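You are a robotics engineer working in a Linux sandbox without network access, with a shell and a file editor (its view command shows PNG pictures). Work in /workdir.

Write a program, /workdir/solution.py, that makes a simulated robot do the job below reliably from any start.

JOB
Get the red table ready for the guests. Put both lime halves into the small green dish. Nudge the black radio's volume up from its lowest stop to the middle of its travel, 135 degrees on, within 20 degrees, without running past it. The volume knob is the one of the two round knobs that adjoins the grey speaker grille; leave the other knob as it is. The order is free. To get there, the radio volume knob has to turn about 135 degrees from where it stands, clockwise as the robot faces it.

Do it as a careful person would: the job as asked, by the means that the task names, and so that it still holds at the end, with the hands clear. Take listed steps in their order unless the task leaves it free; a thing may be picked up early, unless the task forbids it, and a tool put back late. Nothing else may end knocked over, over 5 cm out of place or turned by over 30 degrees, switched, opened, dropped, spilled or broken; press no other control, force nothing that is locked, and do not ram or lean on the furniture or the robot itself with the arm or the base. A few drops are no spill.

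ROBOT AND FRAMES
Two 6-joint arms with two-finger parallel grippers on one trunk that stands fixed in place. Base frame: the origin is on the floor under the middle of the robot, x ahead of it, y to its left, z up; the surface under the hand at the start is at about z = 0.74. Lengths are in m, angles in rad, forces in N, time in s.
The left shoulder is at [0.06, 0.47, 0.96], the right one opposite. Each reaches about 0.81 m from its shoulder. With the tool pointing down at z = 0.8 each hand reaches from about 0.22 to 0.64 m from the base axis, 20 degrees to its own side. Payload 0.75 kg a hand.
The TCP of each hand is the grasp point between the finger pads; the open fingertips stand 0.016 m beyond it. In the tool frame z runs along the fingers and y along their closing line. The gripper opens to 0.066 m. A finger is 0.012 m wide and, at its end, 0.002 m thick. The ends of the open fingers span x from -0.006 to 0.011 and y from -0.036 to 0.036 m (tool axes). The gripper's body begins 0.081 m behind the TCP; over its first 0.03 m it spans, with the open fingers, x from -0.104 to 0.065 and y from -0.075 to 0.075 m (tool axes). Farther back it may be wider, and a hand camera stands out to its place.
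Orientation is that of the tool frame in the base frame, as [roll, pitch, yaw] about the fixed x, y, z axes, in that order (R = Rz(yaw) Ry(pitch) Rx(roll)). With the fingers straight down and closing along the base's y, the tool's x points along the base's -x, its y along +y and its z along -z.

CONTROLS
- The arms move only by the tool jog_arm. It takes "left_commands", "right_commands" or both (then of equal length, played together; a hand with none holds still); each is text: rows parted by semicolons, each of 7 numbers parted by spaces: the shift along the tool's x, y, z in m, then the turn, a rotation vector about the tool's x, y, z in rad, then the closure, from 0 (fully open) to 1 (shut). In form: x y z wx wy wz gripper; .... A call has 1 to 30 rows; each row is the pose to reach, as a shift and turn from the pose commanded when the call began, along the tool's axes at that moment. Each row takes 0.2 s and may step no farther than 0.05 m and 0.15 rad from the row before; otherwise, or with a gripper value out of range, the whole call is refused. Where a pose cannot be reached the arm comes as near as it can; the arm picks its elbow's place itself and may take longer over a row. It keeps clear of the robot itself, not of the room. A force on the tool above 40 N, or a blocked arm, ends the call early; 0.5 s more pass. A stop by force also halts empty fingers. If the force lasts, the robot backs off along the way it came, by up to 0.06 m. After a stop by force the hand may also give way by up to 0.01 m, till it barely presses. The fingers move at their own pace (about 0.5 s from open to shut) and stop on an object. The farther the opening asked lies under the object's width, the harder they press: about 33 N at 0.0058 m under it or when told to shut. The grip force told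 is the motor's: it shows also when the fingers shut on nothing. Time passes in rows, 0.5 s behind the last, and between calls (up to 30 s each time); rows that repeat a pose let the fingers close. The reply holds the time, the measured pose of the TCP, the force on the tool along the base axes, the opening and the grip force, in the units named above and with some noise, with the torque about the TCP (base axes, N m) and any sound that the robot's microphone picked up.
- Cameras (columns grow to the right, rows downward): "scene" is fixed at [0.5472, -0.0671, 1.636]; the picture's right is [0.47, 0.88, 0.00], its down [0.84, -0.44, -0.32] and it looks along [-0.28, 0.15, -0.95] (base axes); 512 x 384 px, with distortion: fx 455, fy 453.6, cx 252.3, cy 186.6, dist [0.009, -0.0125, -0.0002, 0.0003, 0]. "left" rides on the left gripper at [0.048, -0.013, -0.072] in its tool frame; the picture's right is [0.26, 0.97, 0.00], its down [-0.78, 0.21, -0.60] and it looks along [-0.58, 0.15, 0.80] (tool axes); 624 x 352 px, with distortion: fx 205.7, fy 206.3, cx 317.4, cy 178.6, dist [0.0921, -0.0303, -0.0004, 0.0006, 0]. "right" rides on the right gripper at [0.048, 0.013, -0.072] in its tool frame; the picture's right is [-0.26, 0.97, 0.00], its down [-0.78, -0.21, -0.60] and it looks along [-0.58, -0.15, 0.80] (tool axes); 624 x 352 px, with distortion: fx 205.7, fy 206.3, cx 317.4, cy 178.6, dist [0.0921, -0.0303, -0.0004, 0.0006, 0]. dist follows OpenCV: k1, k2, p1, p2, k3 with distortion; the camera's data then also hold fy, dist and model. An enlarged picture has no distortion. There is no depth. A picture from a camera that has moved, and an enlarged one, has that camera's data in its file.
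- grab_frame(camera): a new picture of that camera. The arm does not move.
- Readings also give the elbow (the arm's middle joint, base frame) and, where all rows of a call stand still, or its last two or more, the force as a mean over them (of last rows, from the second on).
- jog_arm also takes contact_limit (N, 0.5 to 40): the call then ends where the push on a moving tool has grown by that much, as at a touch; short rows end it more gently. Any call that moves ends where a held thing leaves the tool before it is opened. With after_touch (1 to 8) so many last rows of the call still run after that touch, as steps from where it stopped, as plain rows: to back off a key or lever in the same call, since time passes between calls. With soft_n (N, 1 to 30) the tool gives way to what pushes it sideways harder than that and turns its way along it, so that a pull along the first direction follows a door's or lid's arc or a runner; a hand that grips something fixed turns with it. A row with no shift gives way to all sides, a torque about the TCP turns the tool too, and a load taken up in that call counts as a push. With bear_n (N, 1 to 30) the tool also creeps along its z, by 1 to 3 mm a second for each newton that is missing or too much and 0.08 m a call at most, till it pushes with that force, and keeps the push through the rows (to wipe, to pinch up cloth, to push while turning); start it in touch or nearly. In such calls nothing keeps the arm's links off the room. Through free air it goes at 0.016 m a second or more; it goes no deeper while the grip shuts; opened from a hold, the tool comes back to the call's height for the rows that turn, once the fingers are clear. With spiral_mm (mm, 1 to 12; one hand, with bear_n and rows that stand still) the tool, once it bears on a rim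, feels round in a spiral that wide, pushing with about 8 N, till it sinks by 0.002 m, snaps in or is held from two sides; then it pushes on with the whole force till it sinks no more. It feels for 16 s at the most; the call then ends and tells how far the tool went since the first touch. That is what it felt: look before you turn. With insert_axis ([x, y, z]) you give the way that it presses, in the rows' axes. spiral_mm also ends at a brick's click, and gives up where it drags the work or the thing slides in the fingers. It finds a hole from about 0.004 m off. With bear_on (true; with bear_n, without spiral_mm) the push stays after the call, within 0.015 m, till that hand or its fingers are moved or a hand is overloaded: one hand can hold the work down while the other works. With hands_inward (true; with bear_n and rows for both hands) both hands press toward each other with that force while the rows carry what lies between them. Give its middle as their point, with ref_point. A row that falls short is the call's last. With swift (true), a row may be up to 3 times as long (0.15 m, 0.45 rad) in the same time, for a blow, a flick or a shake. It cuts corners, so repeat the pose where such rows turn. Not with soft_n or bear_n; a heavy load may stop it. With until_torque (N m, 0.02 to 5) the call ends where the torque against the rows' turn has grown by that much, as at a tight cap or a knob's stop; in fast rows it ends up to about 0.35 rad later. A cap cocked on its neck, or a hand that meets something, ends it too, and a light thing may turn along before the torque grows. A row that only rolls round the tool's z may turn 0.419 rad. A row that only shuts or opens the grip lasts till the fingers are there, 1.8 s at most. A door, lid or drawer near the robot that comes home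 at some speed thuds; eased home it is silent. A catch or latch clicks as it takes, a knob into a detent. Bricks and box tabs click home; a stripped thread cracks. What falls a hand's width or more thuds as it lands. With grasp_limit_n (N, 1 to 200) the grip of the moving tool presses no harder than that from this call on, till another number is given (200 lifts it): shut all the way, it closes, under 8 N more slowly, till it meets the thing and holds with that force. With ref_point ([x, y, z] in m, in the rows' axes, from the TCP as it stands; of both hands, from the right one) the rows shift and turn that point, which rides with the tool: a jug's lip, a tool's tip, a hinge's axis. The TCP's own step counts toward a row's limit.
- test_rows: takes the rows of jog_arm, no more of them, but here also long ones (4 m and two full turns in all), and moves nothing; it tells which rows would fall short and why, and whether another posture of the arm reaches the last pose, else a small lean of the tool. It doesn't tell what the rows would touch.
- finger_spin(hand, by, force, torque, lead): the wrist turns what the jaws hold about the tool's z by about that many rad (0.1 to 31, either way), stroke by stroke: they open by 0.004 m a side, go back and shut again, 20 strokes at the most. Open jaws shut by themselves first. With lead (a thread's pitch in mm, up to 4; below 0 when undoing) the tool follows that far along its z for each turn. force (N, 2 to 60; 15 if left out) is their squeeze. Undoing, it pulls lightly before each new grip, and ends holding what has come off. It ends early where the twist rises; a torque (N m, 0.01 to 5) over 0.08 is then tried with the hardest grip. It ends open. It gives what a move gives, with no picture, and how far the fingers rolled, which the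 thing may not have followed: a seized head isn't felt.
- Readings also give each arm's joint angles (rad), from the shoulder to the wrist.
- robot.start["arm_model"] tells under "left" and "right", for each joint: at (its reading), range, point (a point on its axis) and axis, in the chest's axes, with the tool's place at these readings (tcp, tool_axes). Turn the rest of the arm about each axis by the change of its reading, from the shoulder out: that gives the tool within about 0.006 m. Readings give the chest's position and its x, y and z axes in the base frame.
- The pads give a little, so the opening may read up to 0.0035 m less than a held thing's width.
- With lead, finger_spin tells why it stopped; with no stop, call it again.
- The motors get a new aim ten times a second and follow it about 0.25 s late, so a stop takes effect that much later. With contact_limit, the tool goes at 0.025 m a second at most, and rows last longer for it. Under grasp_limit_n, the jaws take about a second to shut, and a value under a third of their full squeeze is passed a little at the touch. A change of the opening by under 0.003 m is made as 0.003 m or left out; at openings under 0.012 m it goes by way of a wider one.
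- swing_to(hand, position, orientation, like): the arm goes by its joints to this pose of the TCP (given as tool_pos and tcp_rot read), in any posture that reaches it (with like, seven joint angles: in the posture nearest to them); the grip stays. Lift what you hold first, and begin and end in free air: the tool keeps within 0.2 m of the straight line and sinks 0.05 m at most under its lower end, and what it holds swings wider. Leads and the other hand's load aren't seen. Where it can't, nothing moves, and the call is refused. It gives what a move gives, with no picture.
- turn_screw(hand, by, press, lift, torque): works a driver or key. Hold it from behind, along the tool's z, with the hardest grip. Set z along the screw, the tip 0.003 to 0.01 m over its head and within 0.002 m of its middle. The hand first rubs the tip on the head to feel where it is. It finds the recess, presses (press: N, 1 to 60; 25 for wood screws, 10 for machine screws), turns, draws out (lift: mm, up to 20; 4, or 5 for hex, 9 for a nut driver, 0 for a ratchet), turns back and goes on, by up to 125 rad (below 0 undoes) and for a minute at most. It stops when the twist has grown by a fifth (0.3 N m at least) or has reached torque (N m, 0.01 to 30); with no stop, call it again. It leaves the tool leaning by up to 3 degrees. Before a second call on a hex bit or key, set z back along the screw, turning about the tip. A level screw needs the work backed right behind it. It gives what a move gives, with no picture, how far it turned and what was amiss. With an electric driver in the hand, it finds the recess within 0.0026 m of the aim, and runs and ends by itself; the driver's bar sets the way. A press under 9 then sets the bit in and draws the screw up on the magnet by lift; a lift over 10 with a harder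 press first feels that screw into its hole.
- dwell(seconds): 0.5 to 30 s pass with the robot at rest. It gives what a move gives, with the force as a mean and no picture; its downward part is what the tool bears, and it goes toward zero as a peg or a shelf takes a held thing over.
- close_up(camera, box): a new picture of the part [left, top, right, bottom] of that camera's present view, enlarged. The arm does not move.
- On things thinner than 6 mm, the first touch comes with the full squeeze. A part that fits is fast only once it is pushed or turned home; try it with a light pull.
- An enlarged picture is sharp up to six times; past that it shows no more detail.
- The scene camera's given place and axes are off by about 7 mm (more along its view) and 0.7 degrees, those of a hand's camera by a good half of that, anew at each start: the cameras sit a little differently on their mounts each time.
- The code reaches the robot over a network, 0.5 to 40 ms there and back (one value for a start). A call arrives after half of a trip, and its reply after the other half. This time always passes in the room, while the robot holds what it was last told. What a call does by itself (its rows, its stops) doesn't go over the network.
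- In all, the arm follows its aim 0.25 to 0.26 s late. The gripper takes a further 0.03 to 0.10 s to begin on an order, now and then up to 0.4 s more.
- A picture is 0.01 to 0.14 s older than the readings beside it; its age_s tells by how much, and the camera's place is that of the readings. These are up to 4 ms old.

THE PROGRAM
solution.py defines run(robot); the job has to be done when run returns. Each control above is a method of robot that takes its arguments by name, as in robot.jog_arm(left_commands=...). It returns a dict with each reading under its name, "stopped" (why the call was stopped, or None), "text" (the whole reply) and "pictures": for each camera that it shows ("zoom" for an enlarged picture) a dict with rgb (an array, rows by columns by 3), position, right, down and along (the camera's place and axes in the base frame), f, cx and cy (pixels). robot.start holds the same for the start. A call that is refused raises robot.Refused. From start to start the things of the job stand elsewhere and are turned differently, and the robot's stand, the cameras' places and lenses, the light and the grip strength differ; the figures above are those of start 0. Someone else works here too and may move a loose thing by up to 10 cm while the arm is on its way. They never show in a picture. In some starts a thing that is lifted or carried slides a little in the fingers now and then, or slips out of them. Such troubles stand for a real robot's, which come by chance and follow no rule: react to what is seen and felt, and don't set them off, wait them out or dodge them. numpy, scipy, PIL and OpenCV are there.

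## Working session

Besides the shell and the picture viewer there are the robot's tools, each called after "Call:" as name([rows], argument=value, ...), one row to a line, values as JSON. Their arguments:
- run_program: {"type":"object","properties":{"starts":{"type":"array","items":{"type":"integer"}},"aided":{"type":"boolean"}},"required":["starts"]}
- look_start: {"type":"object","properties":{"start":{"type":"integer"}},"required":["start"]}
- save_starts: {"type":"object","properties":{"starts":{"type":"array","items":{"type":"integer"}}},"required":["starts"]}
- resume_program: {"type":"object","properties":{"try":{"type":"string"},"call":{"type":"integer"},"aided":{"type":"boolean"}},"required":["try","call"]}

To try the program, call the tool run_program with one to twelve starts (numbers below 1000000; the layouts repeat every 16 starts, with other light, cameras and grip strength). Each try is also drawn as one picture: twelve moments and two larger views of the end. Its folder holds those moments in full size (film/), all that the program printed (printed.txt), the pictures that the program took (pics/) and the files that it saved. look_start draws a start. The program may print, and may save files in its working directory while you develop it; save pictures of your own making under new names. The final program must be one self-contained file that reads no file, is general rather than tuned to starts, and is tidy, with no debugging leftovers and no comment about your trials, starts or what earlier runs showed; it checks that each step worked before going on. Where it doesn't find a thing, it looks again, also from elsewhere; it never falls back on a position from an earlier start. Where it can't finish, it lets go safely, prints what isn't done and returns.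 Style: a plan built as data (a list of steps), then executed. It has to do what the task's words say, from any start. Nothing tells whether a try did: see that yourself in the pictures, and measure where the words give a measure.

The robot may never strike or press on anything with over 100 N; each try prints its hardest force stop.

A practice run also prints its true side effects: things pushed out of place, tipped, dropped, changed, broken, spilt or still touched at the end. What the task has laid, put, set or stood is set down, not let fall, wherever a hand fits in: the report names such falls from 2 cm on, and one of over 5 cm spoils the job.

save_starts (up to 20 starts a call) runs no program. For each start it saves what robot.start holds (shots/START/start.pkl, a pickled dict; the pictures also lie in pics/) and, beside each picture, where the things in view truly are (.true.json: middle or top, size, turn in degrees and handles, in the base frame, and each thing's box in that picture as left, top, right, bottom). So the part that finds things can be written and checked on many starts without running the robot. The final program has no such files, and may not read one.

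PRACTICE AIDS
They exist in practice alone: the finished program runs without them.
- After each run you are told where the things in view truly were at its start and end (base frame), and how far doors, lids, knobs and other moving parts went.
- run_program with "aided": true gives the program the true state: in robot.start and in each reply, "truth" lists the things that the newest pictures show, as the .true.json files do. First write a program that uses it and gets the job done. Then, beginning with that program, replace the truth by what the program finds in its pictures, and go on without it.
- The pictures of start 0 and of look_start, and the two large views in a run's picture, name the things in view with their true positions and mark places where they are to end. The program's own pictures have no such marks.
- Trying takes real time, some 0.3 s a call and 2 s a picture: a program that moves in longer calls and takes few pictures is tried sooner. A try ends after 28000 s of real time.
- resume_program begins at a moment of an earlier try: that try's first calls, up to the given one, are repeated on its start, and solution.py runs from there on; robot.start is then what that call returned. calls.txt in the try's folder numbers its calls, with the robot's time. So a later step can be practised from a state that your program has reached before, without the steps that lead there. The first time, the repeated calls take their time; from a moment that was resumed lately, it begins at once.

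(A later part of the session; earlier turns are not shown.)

View /workdir/runs/016_start112/film.png

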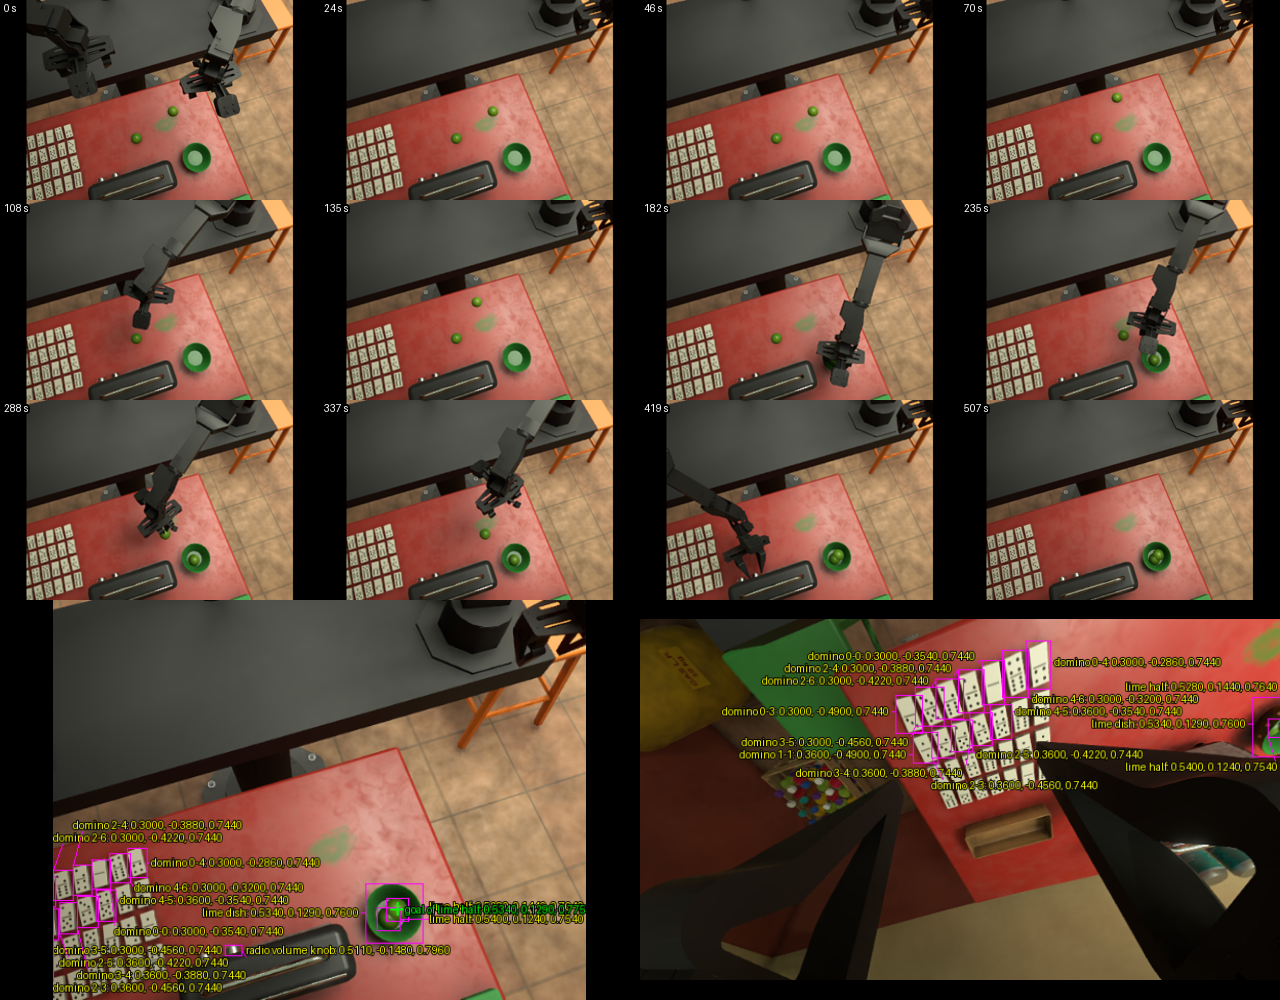

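Call:
run_program(starts=[120,121,122,123,124,125,126,127])

```text
start 120: the program ran to its end; ended at 336 s after 258 calls; force stops 0; side effects: none; picture: runs/017_start120/film.png
truly, at the start (base frame, m): lime half middle [0.327, 0.095, 0.75], turned -102.0 degrees; lime dish middle [0.552, 0.196, 0.76], turned 38.0 degrees; lime half middle [0.338, 0.179, 0.75], turned -76.0 degrees; radio volume knob middle [0.561, -0.152, 0.796], turned to 0.0 degrees (shut 0.0, open 270.0); domino 0-4 middle [0.35, -0.286, 0.744], turned 92.0 degrees; domino 3-3 middle [0.41, -0.286, 0.744], turned 87.0 degrees; domino 4-6 middle [0.35, -0.32, 0.744], turned 94.0 degrees; radio tuning knob middle [0.561, -0.199, 0.796], turned to 0.0 degrees (shut 0.0, open 270.0); radio middle [0.612, -0.1, 0.836], turned -90.0 degrees; domino 1-6 middle [0.41, -0.32, 0.744], turned 89.0 degrees; domino 1-3 middle [0.47, -0.286, 0.744], turned 91.0 degrees; domino 0-0 middle [0.35, -0.354, 0.744], turned 87.0 degrees; domino 4-5 middle [0.41, -0.354, 0.744], turned 91.0 degrees; domino 1-2 middle [0.47, -0.32, 0.744], turned 93.0 degrees; domino 2-4 middle [0.35, -0.388, 0.744], turned 89.0 degrees
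truly, at the end (base frame, m): lime half middle [0.557, 0.198, 0.754], turned -84.0 degrees; lime dish middle [0.551, 0.197, 0.76], turned 36.0 degrees; lime half middle [0.535, 0.195, 0.764], turned -47.0 degrees; radio volume knob middle [0.561, -0.148, 0.796], turned to 128.9 degrees (shut 0.0, open 270.0); domino 2-6 middle [0.35, -0.422, 0.744], turned 91.0 degrees; domino 3-5 middle [0.35, -0.456, 0.744], turned 93.0 degrees; domino 2-4 middle [0.35, -0.388, 0.744], turned 89.0 degrees; domino 0-3 middle [0.35, -0.49, 0.744], turned 86.0 degrees; domino 0-0 middle [0.35, -0.354, 0.744], turned 87.0 degrees; domino 4-6 middle [0.35, -0.32, 0.744], turned 94.0 degrees; domino 2-5 middle [0.41, -0.422, 0.744], turned 86.0 degrees; domino 2-3 middle [0.41, -0.456, 0.744], turned 88.0 degrees; domino 3-4 middle [0.41, -0.388, 0.744], turned 93.0 degrees; domino 1-1 middle [0.41, -0.49, 0.744], turned 90.0 degrees; domino 4-5 middle [0.41, -0.354, 0.744], turned 91.0 degrees; domino 0-4 middle [0.35, -0.286, 0.744], turned 92.0 degrees
truly, parts that move: radio volume knob turns from 0 (shut) to 270 (open) degrees: 0 at the start, 0 to 128.9 on the way, 128.9 at the end; radio tuning knob turns from 0 (shut) to 270 (open) degrees: 0 at the start, 0 to 0 on the way, 0 at the end
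done: hands out of the way
done: left camera aligned with its fingers
done: right camera aligned with its fingers
done: radio found
both lime halves in the dish: the left arm stopped: stopped in row 8 (left hand): the held thing left the tool; the commanded pose is now the measured one
both lime halves in the dish: the left arm stopped: stopped in row 4 (left hand): the held thing left the tool; the commanded pose is now the measured one
both lime halves in the dish: the fingers do not come down around the half
both lime halves in the dish: the left arm stopped: stopped in row 4 (left hand): the held thing left the tool; the commanded pose is now the measured one
done: both lime halves in the dish
done: volume knob at the middle of its travel
done: both lime halves still in the dish
done: hands clear

start 121: the program ran to its end; ended at 295 s after 171 calls; force stops 0; side effects: none; picture: runs/017_start121/film.png
truly, at the start (base frame, m): lime half middle [0.282, 0.044, 0.75], turned -147.0 degrees; lime dish middle [0.483, 0.125, 0.76], turned 132.0 degrees; lime half middle [0.326, 0.146, 0.75], turned -4.0 degrees; radio volume knob middle [0.511, -0.202, 0.796], turned to 0.0 degrees (shut 0.0, open 270.0); radio middle [0.562, -0.15, 0.836], turned -90.0 degrees; radio tuning knob middle [0.511, -0.249, 0.796], turned to 0.0 degrees (shut 0.0, open 270.0); domino 3-3 middle [0.36, -0.336, 0.744], turned 87.0 degrees; domino 0-4 middle [0.3, -0.336, 0.744], turned 92.0 degrees; domino 1-3 middle [0.42, -0.336, 0.744], turned 91.0 degrees; domino 1-6 middle [0.36, -0.37, 0.744], turned 89.0 degrees; domino 4-6 middle [0.3, -0.37, 0.744], turned 94.0 degrees; domino 6-6 middle [0.48, -0.336, 0.744], turned 86.0 degrees; domino 1-2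 middle [0.42, -0.37, 0.744], turned 93.0 degrees; domino 4-5 middle [0.36, -0.404, 0.744], turned 91.0 degrees; domino 0-0 middle [0.3, -0.404, 0.744], turned 87.0 degrees; domino 0-1 middle [0.48, -0.37, 0.744], turned 88.0 degrees
truly, at the end (base frame, m): lime half middle [0.468, 0.13, 0.764], turned -142.0 degrees; lime dish middle [0.484, 0.127, 0.76], turned 133.0 degrees; lime half middle [0.49, 0.124, 0.754], turned 8.0 degrees; radio volume knob middle [0.511, -0.202, 0.796], turned to 129.4 degrees (shut 0.0, open 270.0); domino 0-0 middle [0.3, -0.404, 0.744], turned 87.0 degrees; domino 2-4 middle [0.3, -0.438, 0.744], turned 89.0 degrees; domino 4-6 middle [0.3, -0.37, 0.744], turned 94.0 degrees; domino 2-6 middle [0.3, -0.472, 0.744], turned 91.0 degrees; domino 0-4 middle [0.3, -0.336, 0.744], turned 92.0 degrees; domino 3-5 middle [0.3, -0.506, 0.744], turned 93.0 degrees; domino 4-5 middle [0.36, -0.404, 0.744], turned 91.0 degrees; domino 3-4 middle [0.36, -0.438, 0.744], turned 93.0 degrees; domino 1-6 middle [0.36, -0.37, 0.744], turned 89.0 degrees; domino 2-5 middle [0.36, -0.472, 0.744], turned 86.0 degrees; domino 3-3 middle [0.36, -0.336, 0.744], turned 87.0 degrees; domino 0-3 middle [0.3, -0.54, 0.744], turned 86.0 degrees
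truly, parts that move: radio volume knob turns from 0 (shut) to 270 (open) degrees: 0 at the start, 0 to 129.6 on the way, 129.4 at the end; radio tuning knob turns from 0 (shut) to 270 (open) degrees: 0 at the start, 0 to 0 on the way, 0 at the end
done: hands out of the way
done: left camera aligned with its fingers
done: right camera aligned with its fingers
done: radio found
both lime halves in the dish: the left arm stopped: stopped in row 5 (left hand): the held thing left the tool; the commanded pose is now the measured one
done: both lime halves in the dish
done: volume knob at the middle of its travel
done: both lime halves still in the dish
done: hands clear

start 122: the program ran to its end; ended at 199 s after 143 calls; force stops 0; side effects: none; picture: runs/017_start122/film.png
truly, at the start (base frame, m): lime half middle [0.302, -0.095, 0.75], turned -17.0 degrees; lime dish middle [0.5, 0.117, 0.76], turned 24.0 degrees; lime half middle [0.351, 0.036, 0.75], turned -150.0 degrees; radio volume knob middle [0.511, -0.202, 0.796], turned to 0.0 degrees (shut 0.0, open 270.0); radio tuning knob middle [0.511, -0.249, 0.796], turned to 0.0 degrees (shut 0.0, open 270.0); radio middle [0.562, -0.15, 0.836], turned -90.0 degrees; domino 3-3 middle [0.36, -0.336, 0.744], turned 87.0 degrees; domino 1-3 middle [0.42, -0.336, 0.744], turned 91.0 degrees; domino 0-4 middle [0.3, -0.336, 0.744], turned 92.0 degrees; domino 6-6 middle [0.48, -0.336, 0.744], turned 86.0 degrees; domino 1-6 middle [0.36, -0.37, 0.744], turned 89.0 degrees; domino 1-2 middle [0.42, -0.37, 0.744], turned 93.0 degrees; domino 4-6 middle [0.3, -0.37, 0.744], turned 94.0 degrees; domino 0-1 middle [0.48, -0.37, 0.744], turned 88.0 degrees; domino 4-5 middle [0.36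, -0.404, 0.744], turned 91.0 degrees; domino 0-6 middle [0.42, -0.404, 0.744], turned 86.0 degrees
truly, at the end (base frame, m): lime half middle [0.477, 0.114, 0.767], turned 22.0 degrees; lime dish middle [0.501, 0.118, 0.76], turned 24.0 degrees; lime half middle [0.509, 0.117, 0.754], turned -142.0 degrees; radio volume knob middle [0.511, -0.202, 0.796], turned to 129.6 degrees (shut 0.0, open 270.0); domino 0-0 middle [0.3, -0.404, 0.744], turned 87.0 degrees; domino 2-4 middle [0.3, -0.438, 0.744], turned 89.0 degrees; domino 4-6 middle [0.3, -0.37, 0.744], turned 94.0 degrees; domino 2-6 middle [0.3, -0.472, 0.744], turned 91.0 degrees; domino 0-4 middle [0.3, -0.336, 0.744], turned 92.0 degrees; domino 3-5 middle [0.3, -0.506, 0.744], turned 93.0 degrees; domino 4-5 middle [0.36, -0.404, 0.744], turned 91.0 degrees; domino 3-4 middle [0.36, -0.438, 0.744], turned 93.0 degrees; domino 1-6 middle [0.36, -0.37, 0.744], turned 89.0 degrees; domino 2-5 middle [0.36, -0.472, 0.744], turned 86.0 degrees; domino 3-3 middle [0.36, -0.336, 0.744], turned 87.0 degrees; domino 0-3 middle [0.3, -0.54, 0.744], turned 86.0 degrees
truly, parts that move: radio volume knob turns from 0 (shut) to 270 (open) degrees: 0 at the start, 0 to 129.6 on the way, 129.6 at the end; radio tuning knob turns from 0 (shut) to 270 (open) degrees: 0 at the start, 0 to 0 on the way, 0 at the end
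done: hands out of the way
done: left camera aligned with its fingers
done: right camera aligned with its fingers
done: radio found
both lime halves in the dish: the left arm stopped: stopped in row 4 (left hand): the held thing left the tool; the commanded pose is now the measured one
both lime halves in the dish: the left arm stopped: stopped in row 12 (left hand): the held thing left the tool; the commanded pose is now the measured one
done: both lime halves in the dish
done: volume knob at the middle of its travel
done: both lime halves still in the dish
done: hands clear

start 123: the program ran to its end; ended at 371 s after 279 calls; force stops 0; side effects: none; picture: runs/017_start123/film.png
truly, at the start (base frame, m): lime half middle [0.257, -0.06, 0.75], turned 72.0 degrees; lime dish middle [0.467, 0.126, 0.76], turned 178.0 degrees; lime half middle [0.34, 0.14, 0.75], turned 179.0 degrees; radio volume knob middle [0.461, -0.202, 0.796], turned to 0.0 degrees (shut 0.0, open 270.0); radio middle [0.512, -0.15, 0.836], turned -90.0 degrees; radio tuning knob middle [0.461, -0.249, 0.796], turned to 0.0 degrees (shut 0.0, open 270.0); domino 1-3 middle [0.37, -0.336, 0.744], turned 91.0 degrees; domino 6-6 middle [0.43, -0.336, 0.744], turned 86.0 degrees; domino 3-3 middle [0.31, -0.336, 0.744], turned 87.0 degrees; domino 1-2 middle [0.37, -0.37, 0.744], turned 93.0 degrees; domino 0-1 middle [0.43, -0.37, 0.744], turned 88.0 degrees; domino 1-6 middle [0.31, -0.37, 0.744], turned 89.0 degrees; domino 0-4 middle [0.25, -0.336, 0.744], turned 92.0 degrees; domino 0-6 middle [0.37, -0.404, 0.744], turned 86.0 degrees; domino 0-2 middle [0.43, -0.404, 0.744], turned 90.0 degrees; domino 4-6 middle [0.25, -0.37, 0.744], turned 94.0 degrees
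truly, at the end (base frame, m): lime half middle [0.474, 0.147, 0.764], turned 180.0 degrees; lime dish middle [0.465, 0.133, 0.76], turned 177.0 degrees; lime half middle [0.459, 0.13, 0.754], turned -172.0 degrees; radio volume knob middle [0.465, -0.203, 0.796], turned to 128.0 degrees (shut 0.0, open 270.0); domino 2-4 middle [0.25, -0.438, 0.744], turned 89.0 degrees; domino 0-0 middle [0.25, -0.404, 0.744], turned 87.0 degrees; domino 3-4 middle [0.31, -0.438, 0.744], turned 93.0 degrees; domino 4-5 middle [0.31, -0.404, 0.744], turned 91.0 degrees; domino 2-6 middle [0.25, -0.472, 0.744], turned 91.0 degrees; domino 2-5 middle [0.31, -0.472, 0.744], turned 86.0 degrees; domino 4-6 middle [0.25, -0.37, 0.744], turned 94.0 degrees; domino 1-6 middle [0.31, -0.37, 0.744], turned 89.0 degrees; domino 3-5 middle [0.25, -0.506, 0.744], turned 93.0 degrees; domino 2-3 middle [0.31, -0.506, 0.744], turned 88.0 degrees; domino 0-4 middle [0.25, -0.336, 0.744], turned 92.0 degrees; domino 3-3 middle [0.31, -0.336, 0.744], turned 87.0 degrees
truly, parts that move: radio volume knob turns from 0 (shut) to 270 (open) degrees: 0 at the start, 0 to 128 on the way, 128 at the end; radio tuning knob turns from 0 (shut) to 270 (open) degrees: 0 at the start, 0 to 0 on the way, 0 at the end
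done: hands out of the way
done: left camera aligned with its fingers
done: right camera aligned with its fingers
done: radio found
both lime halves in the dish: the half is no longer where it was seen
both lime halves in the dish: the dish is no longer under the hand
both lime halves in the dish: the half is no longer where it was seen
both lime halves in the dish: the dish is no longer under the hand
both lime halves in the dish: the fingers do not come down around the half
done: both lime halves in the dish
done: volume knob at the middle of its travel
done: both lime halves still in the dish
done: hands clear

start 124: the program ran to its end; ended at 248 s after 184 calls; force stops 0; side effects: none; picture: runs/017_start124/film.png
truly, at the start (base frame, m): lime half middle [0.293, -0.069, 0.75], turned -162.0 degrees; lime dish middle [0.512, 0.064, 0.76], turned -178.0 degrees; lime half middle [0.333, 0.147, 0.75], turned 108.0 degrees; radio volume knob middle [0.511, -0.202, 0.796], turned to 0.0 degrees (shut 0.0, open 270.0); radio middle [0.562, -0.15, 0.836], turned -90.0 degrees; radio tuning knob middle [0.511, -0.249, 0.796], turned to 0.0 degrees (shut 0.0, open 270.0); domino 0-4 middle [0.3, -0.336, 0.744], turned 92.0 degrees; domino 3-3 middle [0.36, -0.336, 0.744], turned 87.0 degrees; domino 4-6 middle [0.3, -0.37, 0.744], turned 94.0 degrees; domino 1-3 middle [0.42, -0.336, 0.744], turned 91.0 degrees; domino 1-6 middle [0.36, -0.37, 0.744], turned 89.0 degrees; domino 0-0 middle [0.3, -0.404, 0.744], turned 87.0 degrees; domino 1-2 middle [0.42, -0.37, 0.744], turned 93.0 degrees; domino 4-5 middle [0.36, -0.404, 0.744], turned 91.0 degrees
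truly, at the end (base frame, m): lime half middle [0.5, 0.081, 0.764], turned -90.0 degrees; lime dish middle [0.509, 0.067, 0.76], turned -177.0 degrees; lime half middle [0.514, 0.063, 0.754], turned 122.0 degrees; radio volume knob middle [0.511, -0.202, 0.796], turned to 127.0 degrees (shut 0.0, open 270.0); domino 0-0 middle [0.3, -0.404, 0.744], turned 87.0 degrees; domino 2-4 middle [0.3, -0.438, 0.744], turned 89.0 degrees; domino 4-6 middle [0.3, -0.37, 0.744], turned 94.0 degrees; domino 2-6 middle [0.3, -0.472, 0.744], turned 91.0 degrees; domino 0-4 middle [0.3, -0.336, 0.744], turned 92.0 degrees; domino 3-5 middle [0.3, -0.506, 0.744], turned 93.0 degrees; domino 4-5 middle [0.36, -0.404, 0.744], turned 91.0 degrees; domino 3-4 middle [0.36, -0.438, 0.744], turned 93.0 degrees; domino 1-6 middle [0.36, -0.37, 0.744], turned 89.0 degrees; domino 2-5 middle [0.36, -0.472, 0.744], turned 86.0 degrees; domino 0-3 middle [0.3, -0.54, 0.744], turned 86.0 degrees; domino 3-3 middle [0.36, -0.336, 0.744], turned 87.0 degrees
truly, parts that move: radio volume knob turns from 0 (shut) to 270 (open) degrees: 0 at the start, 0 to 127 on the way, 127 at the end; radio tuning knob turns from 0 (shut) to 270 (open) degrees: 0 at the start, 0 to 0 on the way, 0 at the end
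done: hands out of the way
done: left camera aligned with its fingers
done: right camera aligned with its fingers
done: radio found
both lime halves in the dish: the half is no longer where it was seen
both lime halves in the dish: the left arm stopped: stopped in row 4 (left hand): the held thing left the tool; the commanded pose is now the measured one
both lime halves in the dish: the left arm stopped: stopped in row 4 (left hand): the held thing left the tool; the commanded pose is now the measured one
done: both lime halves in the dish
done: volume knob at the middle of its travel
done: both lime halves still in the dish
done: hands clear

start 125: the program ran to its end; ended at 185 s after 132 calls; force stops 0; side effects: none; picture: runs/017_start125/film.png
truly, at the start (base frame, m): lime half middle [0.296, -0.011, 0.75], turned -98.0 degrees; lime dish middle [0.477, 0.05, 0.76], turned 1.0 degrees; lime half middle [0.331, 0.089, 0.75], turned -11.0 degrees; radio volume knob middle [0.461, -0.202, 0.796], turned to 0.0 degrees (shut 0.0, open 270.0); radio middle [0.512, -0.15, 0.836], turned -90.0 degrees; radio tuning knob middle [0.461, -0.249, 0.796], turned to 0.0 degrees (shut 0.0, open 270.0); domino 3-3 middle [0.31, -0.336, 0.744], turned 87.0 degrees; domino 1-3 middle [0.37, -0.336, 0.744], turned 91.0 degrees; domino 0-4 middle [0.25, -0.336, 0.744], turned 92.0 degrees; domino 6-6 middle [0.43, -0.336, 0.744], turned 86.0 degrees; domino 1-6 middle [0.31, -0.37, 0.744], turned 89.0 degrees; domino 1-2 middle [0.37, -0.37, 0.744], turned 93.0 degrees; domino 4-6 middle [0.25, -0.37, 0.744], turned 94.0 degrees; domino 0-1 middle [0.43, -0.37, 0.744], turned 88.0 degrees; domino 4-5 middle [0.31, -0.404, 0.744], turned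 91.0 degrees; domino 0-6 middle [0.37, -0.404, 0.744], turned 86.0 degrees
truly, at the end (base frame, m): lime half middle [0.46, 0.055, 0.764], turned -98.0 degrees; lime dish middle [0.476, 0.051, 0.76], turned 1.0 degrees; lime half middle [0.482, 0.05, 0.754], turned 0.0 degrees; radio volume knob middle [0.463, -0.203, 0.796], turned to 125.1 degrees (shut 0.0, open 270.0); domino 2-4 middle [0.25, -0.438, 0.744], turned 89.0 degrees; domino 0-0 middle [0.25, -0.404, 0.744], turned 87.0 degrees; domino 3-4 middle [0.31, -0.438, 0.744], turned 93.0 degrees; domino 4-5 middle [0.31, -0.404, 0.744], turned 91.0 degrees; domino 2-6 middle [0.25, -0.472, 0.744], turned 91.0 degrees; domino 4-6 middle [0.25, -0.37, 0.744], turned 94.0 degrees; domino 2-5 middle [0.31, -0.472, 0.744], turned 86.0 degrees; domino 1-6 middle [0.31, -0.37, 0.744], turned 89.0 degrees; domino 3-5 middle [0.25, -0.506, 0.744], turned 93.0 degrees; domino 0-4 middle [0.25, -0.336, 0.744], turned 92.0 degrees; domino 2-3 middle [0.31, -0.506, 0.744], turned 88.0 degrees; domino 3-3 middle [0.31, -0.336, 0.744], turned 87.0 degrees
truly, parts that move: radio volume knob turns from 0 (shut) to 270 (open) degrees: 0 at the start, 0 to 125.1 on the way, 125.1 at the end; radio tuning knob turns from 0 (shut) to 270 (open) degrees: 0 at the start, 0 to 0 on the way, 0 at the end
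done: hands out of the way
done: left camera aligned with its fingers
done: right camera aligned with its fingers
done: radio found
done: both lime halves in the dish
done: volume knob at the middle of its travel
done: both lime halves still in the dish
done: hands clear

start 126: the program ran to its end; ended at 171 s after 135 calls; force stops 0; side effects: none; picture: runs/017_start126/film.png
truly, at the start (base frame, m): lime half middle [0.362, -0.101, 0.75], turned 44.0 degrees; lime dish middle [0.426, 0.008, 0.76], turned 68.0 degrees; lime half middle [0.297, 0.057, 0.75], turned 37.0 degrees; radio volume knob middle [0.511, -0.202, 0.796], turned to 0.0 degrees (shut 0.0, open 270.0); radio tuning knob middle [0.511, -0.249, 0.796], turned to 0.0 degrees (shut 0.0, open 270.0); domino 3-3 middle [0.36, -0.336, 0.744], turned 87.0 degrees; domino 0-4 middle [0.3, -0.336, 0.744], turned 92.0 degrees; radio middle [0.562, -0.15, 0.836], turned -90.0 degrees; domino 1-3 middle [0.42, -0.336, 0.744], turned 91.0 degrees; domino 1-6 middle [0.36, -0.37, 0.744], turned 89.0 degrees; domino 4-6 middle [0.3, -0.37, 0.744], turned 94.0 degrees; domino 1-2 middle [0.42, -0.37, 0.744], turned 93.0 degrees; domino 6-6 middle [0.48, -0.336, 0.744], turned 86.0 degrees; domino 4-5 middle [0.36, -0.404, 0.744], turned 91.0 degrees; domino 0-0 middle [0.3, -0.404, 0.744], turned 87.0 degrees; domino 0-6 middle [0.42, -0.404, 0.744], turned 86.0 degrees
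truly, at the end (base frame, m): lime half middle [0.411, -0.002, 0.764], turned 44.0 degrees; lime dish middle [0.425, 0.006, 0.76], turned 67.0 degrees; lime half middle [0.431, 0.01, 0.754], turned 35.0 degrees; radio volume knob middle [0.511, -0.202, 0.796], turned to 130.1 degrees (shut 0.0, open 270.0); domino 0-0 middle [0.3, -0.404, 0.744], turned 87.0 degrees; domino 2-4 middle [0.3, -0.438, 0.744], turned 89.0 degrees; domino 4-6 middle [0.3, -0.37, 0.744], turned 94.0 degrees; domino 2-6 middle [0.3, -0.472, 0.744], turned 91.0 degrees; domino 0-4 middle [0.3, -0.336, 0.744], turned 92.0 degrees; domino 3-5 middle [0.3, -0.506, 0.744], turned 93.0 degrees; domino 4-5 middle [0.36, -0.404, 0.744], turned 91.0 degrees; domino 3-4 middle [0.36, -0.438, 0.744], turned 93.0 degrees; domino 1-6 middle [0.36, -0.37, 0.744], turned 89.0 degrees; domino 2-5 middle [0.36, -0.472, 0.744], turned 86.0 degrees; domino 0-3 middle [0.3, -0.54, 0.744], turned 86.0 degrees; domino 3-3 middle [0.36, -0.336, 0.744], turned 87.0 degrees
truly, parts that move: radio volume knob turns from 0 (shut) to 270 (open) degrees: 0 at the start, 0 to 130.1 on the way, 130.1 at the end; radio tuning knob turns from 0 (shut) to 270 (open) degrees: 0 at the start, 0 to 0 on the way, 0 at the end
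done: hands out of the way
done: left camera aligned with its fingers
done: right camera aligned with its fingers
done: radio found
done: both lime halves in the dish
done: volume knob at the middle of its travel
done: both lime halves still in the dish
done: hands clear

start 127: the program ran to its end; ended at 167 s after 123 calls; force stops 0; side effects: none; picture: runs/017_start127/film.png
truly, at the start (base frame, m): lime half middle [0.365, -0.088, 0.75], turned -62.0 degrees; lime dish middle [0.418, 0.123, 0.76], turned -10.0 degrees; lime half middle [0.279, -0.015, 0.75], turned -114.0 degrees; radio volume knob middle [0.461, -0.152, 0.796], turned to 0.0 degrees (shut 0.0, open 270.0); radio tuning knob middle [0.461, -0.199, 0.796], turned to 0.0 degrees (shut 0.0, open 270.0); radio middle [0.512, -0.1, 0.836], turned -90.0 degrees; domino 3-3 middle [0.31, -0.286, 0.744], turned 87.0 degrees; domino 1-3 middle [0.37, -0.286, 0.744], turned 91.0 degrees; domino 0-4 middle [0.25, -0.286, 0.744], turned 92.0 degrees; domino 1-6 middle [0.31, -0.32, 0.744], turned 89.0 degrees; domino 1-2 middle [0.37, -0.32, 0.744], turned 93.0 degrees; domino 6-6 middle [0.43, -0.286, 0.744], turned 86.0 degrees; domino 4-6 middle [0.25, -0.32, 0.744], turned 94.0 degrees; domino 4-5 middle [0.31, -0.354, 0.744], turned 91.0 degrees; domino 0-1 middle [0.43, -0.32, 0.744], turned 88.0 degrees; domino 0-6 middle [0.37, -0.354, 0.744], turned 86.0 degrees
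truly, at the end (base frame, m): lime half middle [0.431, 0.117, 0.764], turned -23.0 degrees; lime dish middle [0.416, 0.122, 0.76], turned -9.0 degrees; lime half middle [0.409, 0.124, 0.754], turned -101.0 degrees; radio volume knob middle [0.461, -0.151, 0.796], turned to 130.4 degrees (shut 0.0, open 270.0); domino 2-6 middle [0.25, -0.422, 0.744], turned 91.0 degrees; domino 2-4 middle [0.25, -0.388, 0.744], turned 89.0 degrees; domino 3-5 middle [0.25, -0.456, 0.744], turned 93.0 degrees; domino 2-5 middle [0.31, -0.422, 0.744], turned 86.0 degrees; domino 3-4 middle [0.31, -0.388, 0.744], turned 93.0 degrees; domino 2-3 middle [0.31, -0.456, 0.744], turned 88.0 degrees; domino 0-0 middle [0.25, -0.354, 0.744], turned 87.0 degrees; domino 0-3 middle [0.25, -0.49, 0.744], turned 86.0 degrees; domino 4-5 middle [0.31, -0.354, 0.744], turned 91.0 degrees; domino 1-1 middle [0.31, -0.49, 0.744], turned 90.0 degrees; domino 4-6 middle [0.25, -0.32, 0.744], turned 94.0 degrees; domino 4-4 middle [0.37, -0.422, 0.744], turned 90.0 degrees
truly, parts that move: radio volume knob turns from 0 (shut) to 270 (open) degrees: 0 at the start, 0 to 130.4 on the way, 130.4 at the end; radio tuning knob turns from 0 (shut) to 270 (open) degrees: 0 at the start, 0 to 0 on the way, 0 at the end
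done: hands out of the way
done: left camera aligned with its fingers
done: right camera aligned with its fingers
done: radio found
done: both lime halves in the dish
done: volume knob at the middle of its travel
done: both lime halves still in the dish
done: hands clear
```

View /workdir/runs/017_start123/film.png

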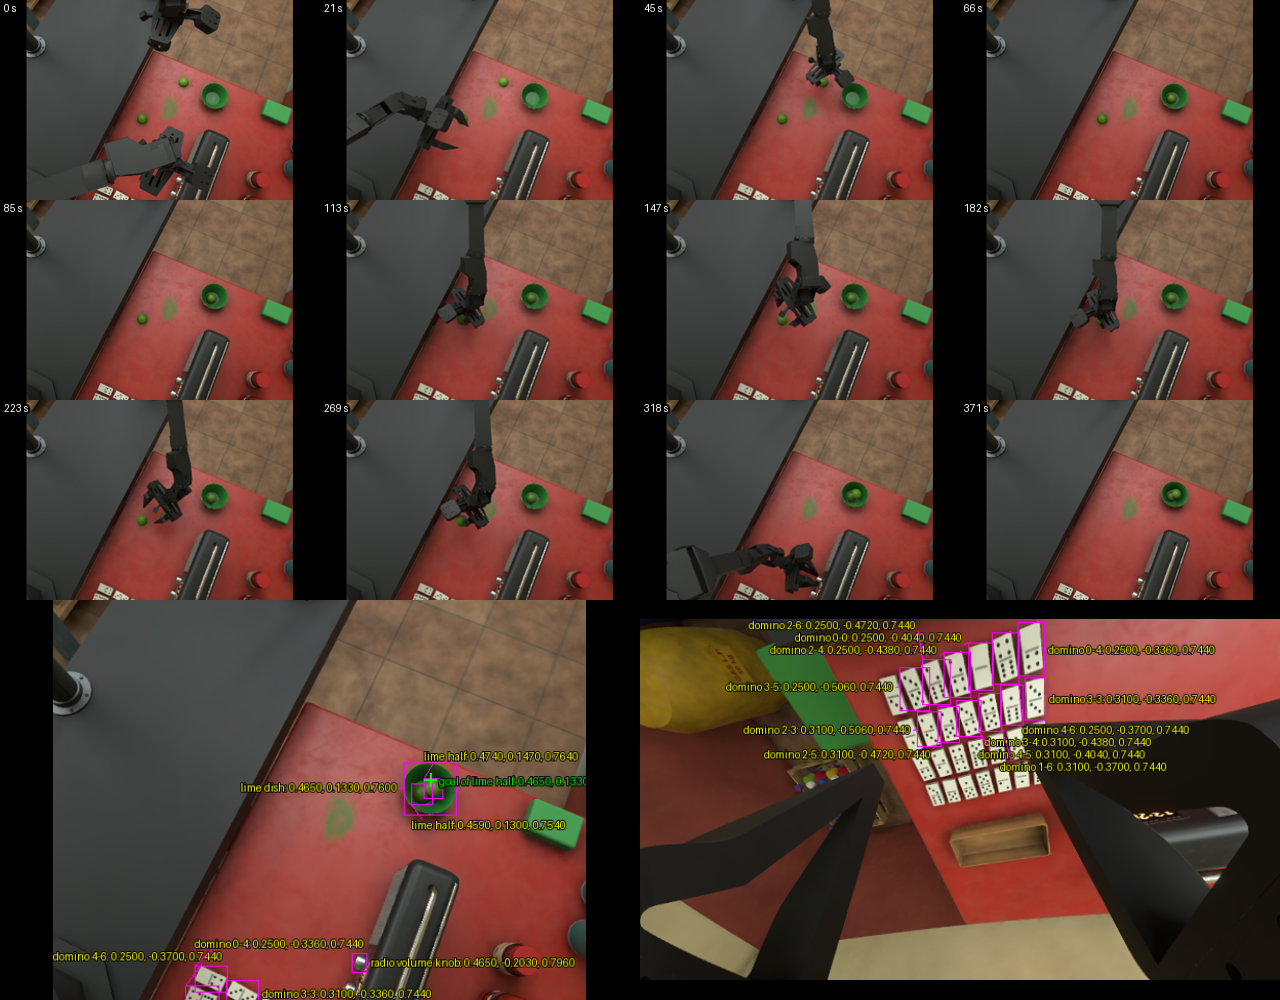

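```bash
cd /workdir; md5sum solution.py runs/017_start123/solution.py; ls runs/017_start123/pics | grep png | tr '\n' ' '; echo; wc -l runs/017_start123/calls.txt; sed -n '20,190p' runs/017_start123/calls.txt | cut -c1-70 | awk '{printf "%s | ", $0} NR%3==0{print ""}'; grep -c "left the tool" runs/01[67]_*/printed.txt
```

```text
7e16ead0ed98bcd73dafa1ce8a2e7377  solution.py
7e16ead0ed98bcd73dafa1ce8a2e7377  runs/017_start123/solution.py
000_left.png 000_right.png 000_scene.png 006_zoom.png 008_zoom.png 014_zoom.png 016_zoom.png 018_zoom.png 021_scene.png 022_zoom.png 023_zoom.png 024_zoom.png 026_zoom.png 030_zoom.png 032_zoom.png 035_zoom.png 037_zoom.png 043_zoom.png 049_zoom.png 051_zoom.png 057_scene.png 058_zoom.png 059_zoom.png 060_zoom.png 065_zoom.png 068_scene.png 069_zoom.png 070_zoom.png 071_zoom.png 076_zoom.png 078_zoom.png 081_zoom.png 084_zoom.png 088_zoom.png 090_zoom.png 097_zoom.png 100_zoom.png 110_scene.png 111_zoom.png 112_zoom.png 116_zoom.png 118_scene.png 119_zoom.png 120_zoom.png 124_zoom.png 126_zoom.png 131_zoom.png 133_zoom.png 138_zoom.png 140_zoom.png 142_zoom.png 144_zoom.png 151_zoom.png 156_zoom.png 166_scene.png 167_zoom.png 168_zoom.png 171_zoom.png 174_zoom.png 179_zoom.png 181_zoom.png 186_zoom.png 188_zoom.png 192_zoom.png 194_zoom.png 197_scene.png 198_zoom.png 199_zoom.png 202_zoom.png 205_zoom.png 207_zoom.png 209_zoom.png 212_zoom.png 214_zoom.png 216_zoom.png 218_zoom.png 225_zoom.png 230_zoom.png 232_zoom.png 238_scene.png 239_zoom.png 240_zoom.png 242_zoom.png 245_zoom.png 247_zoom.png 251_zoom.png 254_zoom.png 257_zoom.png 259_zoom.png 263_zoom.png 265_zoom.png 272_zoom.png 274_zoom.png 276_zoom.png 281_zoom.png 284_zoom.png 287_zoom.png 289_zoom.png 295_zoom.png 301_zoom.png 303_zoom.png 309_zoom.png 313_scene.png 314_zoom.png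 
279 runs/017_start123/calls.txt
20 30.1 s close_up | 21 31.2 s close_up | 22 38.7 s jog_arm | 
23 39.5 s jog_arm | 24 39.5 s close_up | 25 43.6 s jog_arm | 
26 43.6 s close_up | 27 44.9 s jog_arm | 28 44.9 s close_up | 
29 46.4 s jog_arm | 30 46.4 s close_up | 31 49.3 s jog_arm | 
32 50.4 s jog_arm | 33 52.1 s jog_arm | 34 54.0 s jog_arm | 
35 54.0 s close_up | 36 55.3 s jog_arm | 37 56.0 s jog_arm | 
38 56.8 s jog_arm | 39 57.5 s jog_arm | 40 57.6 s close_up | 
41 59.7 s jog_arm | 42 59.7 s close_up | 43 60.8 s jog_arm | 
44 62.4 s jog_arm | 45 63.3 s jog_arm | 46 66.3 s jog_arm | 
47 66.4 s grab_frame | 48 67.5 s close_up | 49 70.4 s close_up | 
50 71.8 s close_up | 51 79.8 s jog_arm | 52 80.5 s jog_arm | 
53 80.6 s close_up | 54 85.2 s jog_arm | 55 85.3 s grab_frame | 
56 86.3 s close_up | 57 89.5 s close_up | 58 90.8 s close_up | 
59 99.2 s jog_arm | 60 99.9 s jog_arm | 61 100.0 s close_up | 
62 102.2 s jog_arm | 63 102.2 s close_up | 64 103.4 s jog_arm | 
65 104.2 s jog_arm | 66 104.2 s close_up | 67 105.5 s jog_arm | 
68 105.5 s close_up | 69 106.6 s jog_arm | 70 107.5 s jog_arm | 
71 108.3 s jog_arm | 72 108.3 s close_up | 73 109.6 s jog_arm | 
74 109.7 s close_up | 75 112.7 s jog_arm | 76 113.9 s jog_arm | 
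77 115.4 s jog_arm | 78 120.2 s jog_arm | 79 120.2 s close_up | 
80 121.9 s jog_arm | 81 122.6 s jog_arm | 82 122.7 s close_up | 
83 123.5 s jog_arm | 84 128.3 s jog_arm | 85 130.3 s jog_arm | 
86 131.0 s jog_arm | 87 132.6 s jog_arm | 88 133.3 s jog_arm | 
89 138.8 s jog_arm | 90 138.9 s grab_frame | 91 140.0 s close_up | 
92 141.5 s close_up | 93 147.0 s jog_arm | 94 147.7 s jog_arm | 
95 147.8 s close_up | 96 152.2 s jog_arm | 97 152.3 s grab_frame | 
98 153.0 s close_up | 99 155.1 s close_up | 100 162.9 s jog_arm | 
101 163.6 s jog_arm | 102 163.7 s close_up | 103 165.8 s jog_arm | 
104 165.9 s close_up | 105 167.1 s jog_arm | 106 167.9 s jog_arm | 
107 168.6 s jog_arm | 108 169.4 s jog_arm | 109 169.4 s close_up | 
110 170.7 s jog_arm | 111 170.7 s close_up | 112 171.9 s jog_arm | 
113 172.7 s jog_arm | 114 173.4 s jog_arm | 115 173.5 s close_up | 
116 174.9 s jog_arm | 117 174.9 s close_up | 118 176.2 s jog_arm | 
119 176.2 s close_up | 120 177.5 s jog_arm | 121 177.6 s close_up | 
122 180.4 s jog_arm | 123 181.6 s jog_arm | 124 183.2 s jog_arm | 
125 183.9 s jog_arm | 126 188.8 s jog_arm | 127 188.8 s close_up | 
128 190.4 s jog_arm | 129 191.1 s jog_arm | 130 191.9 s jog_arm | 
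131 191.9 s close_up | 132 192.8 s jog_arm | 133 197.6 s jog_arm | 
134 199.7 s jog_arm | 135 200.4 s jog_arm | 136 202.0 s jog_arm | 
137 202.9 s jog_arm | 138 204.3 s jog_arm | 139 209.7 s jog_arm | 
140 209.8 s grab_frame | 141 210.8 s close_up | 142 212.9 s close_up | 
143 219.5 s jog_arm | 144 220.3 s jog_arm | 145 220.3 s close_up | 
146 222.6 s jog_arm | 147 222.7 s close_up | 148 224.3 s jog_arm | 
149 225.3 s jog_arm | 150 226.0 s jog_arm | 151 226.8 s jog_arm | 
152 226.8 s close_up | 153 228.2 s jog_arm | 154 228.3 s close_up | 
155 229.5 s jog_arm | 156 230.3 s jog_arm | 157 231.0 s jog_arm | 
158 231.8 s jog_arm | 159 231.8 s close_up | 160 233.0 s jog_arm | 
161 233.1 s close_up | 162 234.1 s jog_arm | 163 234.8 s jog_arm | 
164 234.9 s close_up | 165 236.3 s jog_arm | 166 236.3 s close_up | 
167 237.6 s jog_arm | 168 241.2 s jog_arm | 169 241.2 s grab_frame | 
170 242.0 s close_up | 171 243.7 s close_up | 172 251.1 s jog_arm | 
173 251.8 s jog_arm | 174 251.9 s close_up | 175 254.3 s jog_arm | 
176 254.3 s close_up | 177 255.6 s jog_arm | 178 255.7 s close_up | 
179 256.9 s jog_arm | 180 257.0 s close_up | 181 258.1 s jog_arm | 
182 258.8 s jog_arm | 183 258.8 s close_up | 184 260.5 s jog_arm | 
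185 260.5 s close_up | 186 261.6 s jog_arm | 187 261.7 s close_up | 
188 263.0 s jog_arm | 189 263.0 s close_up | 190 265.9 s jog_arm | 
runs/016_start112/printed.txt:3
runs/016_start113/printed.txt:0
runs/016_start114/printed.txt:0
runs/016_start115/printed.txt:0
runs/016_start116/printed.txt:0
runs/016_start117/printed.txt:2
runs/016_start118/printed.txt:0
runs/016_start119/printed.txt:0
runs/017_start120/printed.txt:3
runs/017_start121/printed.txt:1
runs/017_start122/printed.txt:2
runs/017_start123/printed.txt:0
runs/017_start124/printed.txt:2
runs/017_start125/printed.txt:0
runs/017_start126/printed.txt:0
runs/017_start127/printed.txt:0
```

```bash
cd /workdir; python3 - <<'EOF'
import cv2, numpy as np
d='runs/017_start123/pics/'
ims=[]
for n in ('065','076','116','097','100','151','156','192','281'):
    im=cv2.imread(d+n+'_zoom.png'); im=cv2.resize(im,(468,264)); cv2.putText(im,n,(5,20),0,0.7,(255,255,255),2); ims.append(im)
cv2.imwrite('v.png',np.vstack([np.hstack(ims[i:i+3]) for i in (0,3,6)]))
EOF
cat runs/017_start123/pics/100_zoom.json | head -c 600
```

```text
{"position": [0.411, 0.1394, 0.8619], "right": [0.1201, 0.9927, -0.0124], "down": [0.5097, -0.0509, 0.8588], "along": [0.8519, -0.1095, -0.512], "f": 280.9, "cx": 322.6, "cy": 231.6, "age_s": 0.046}
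```

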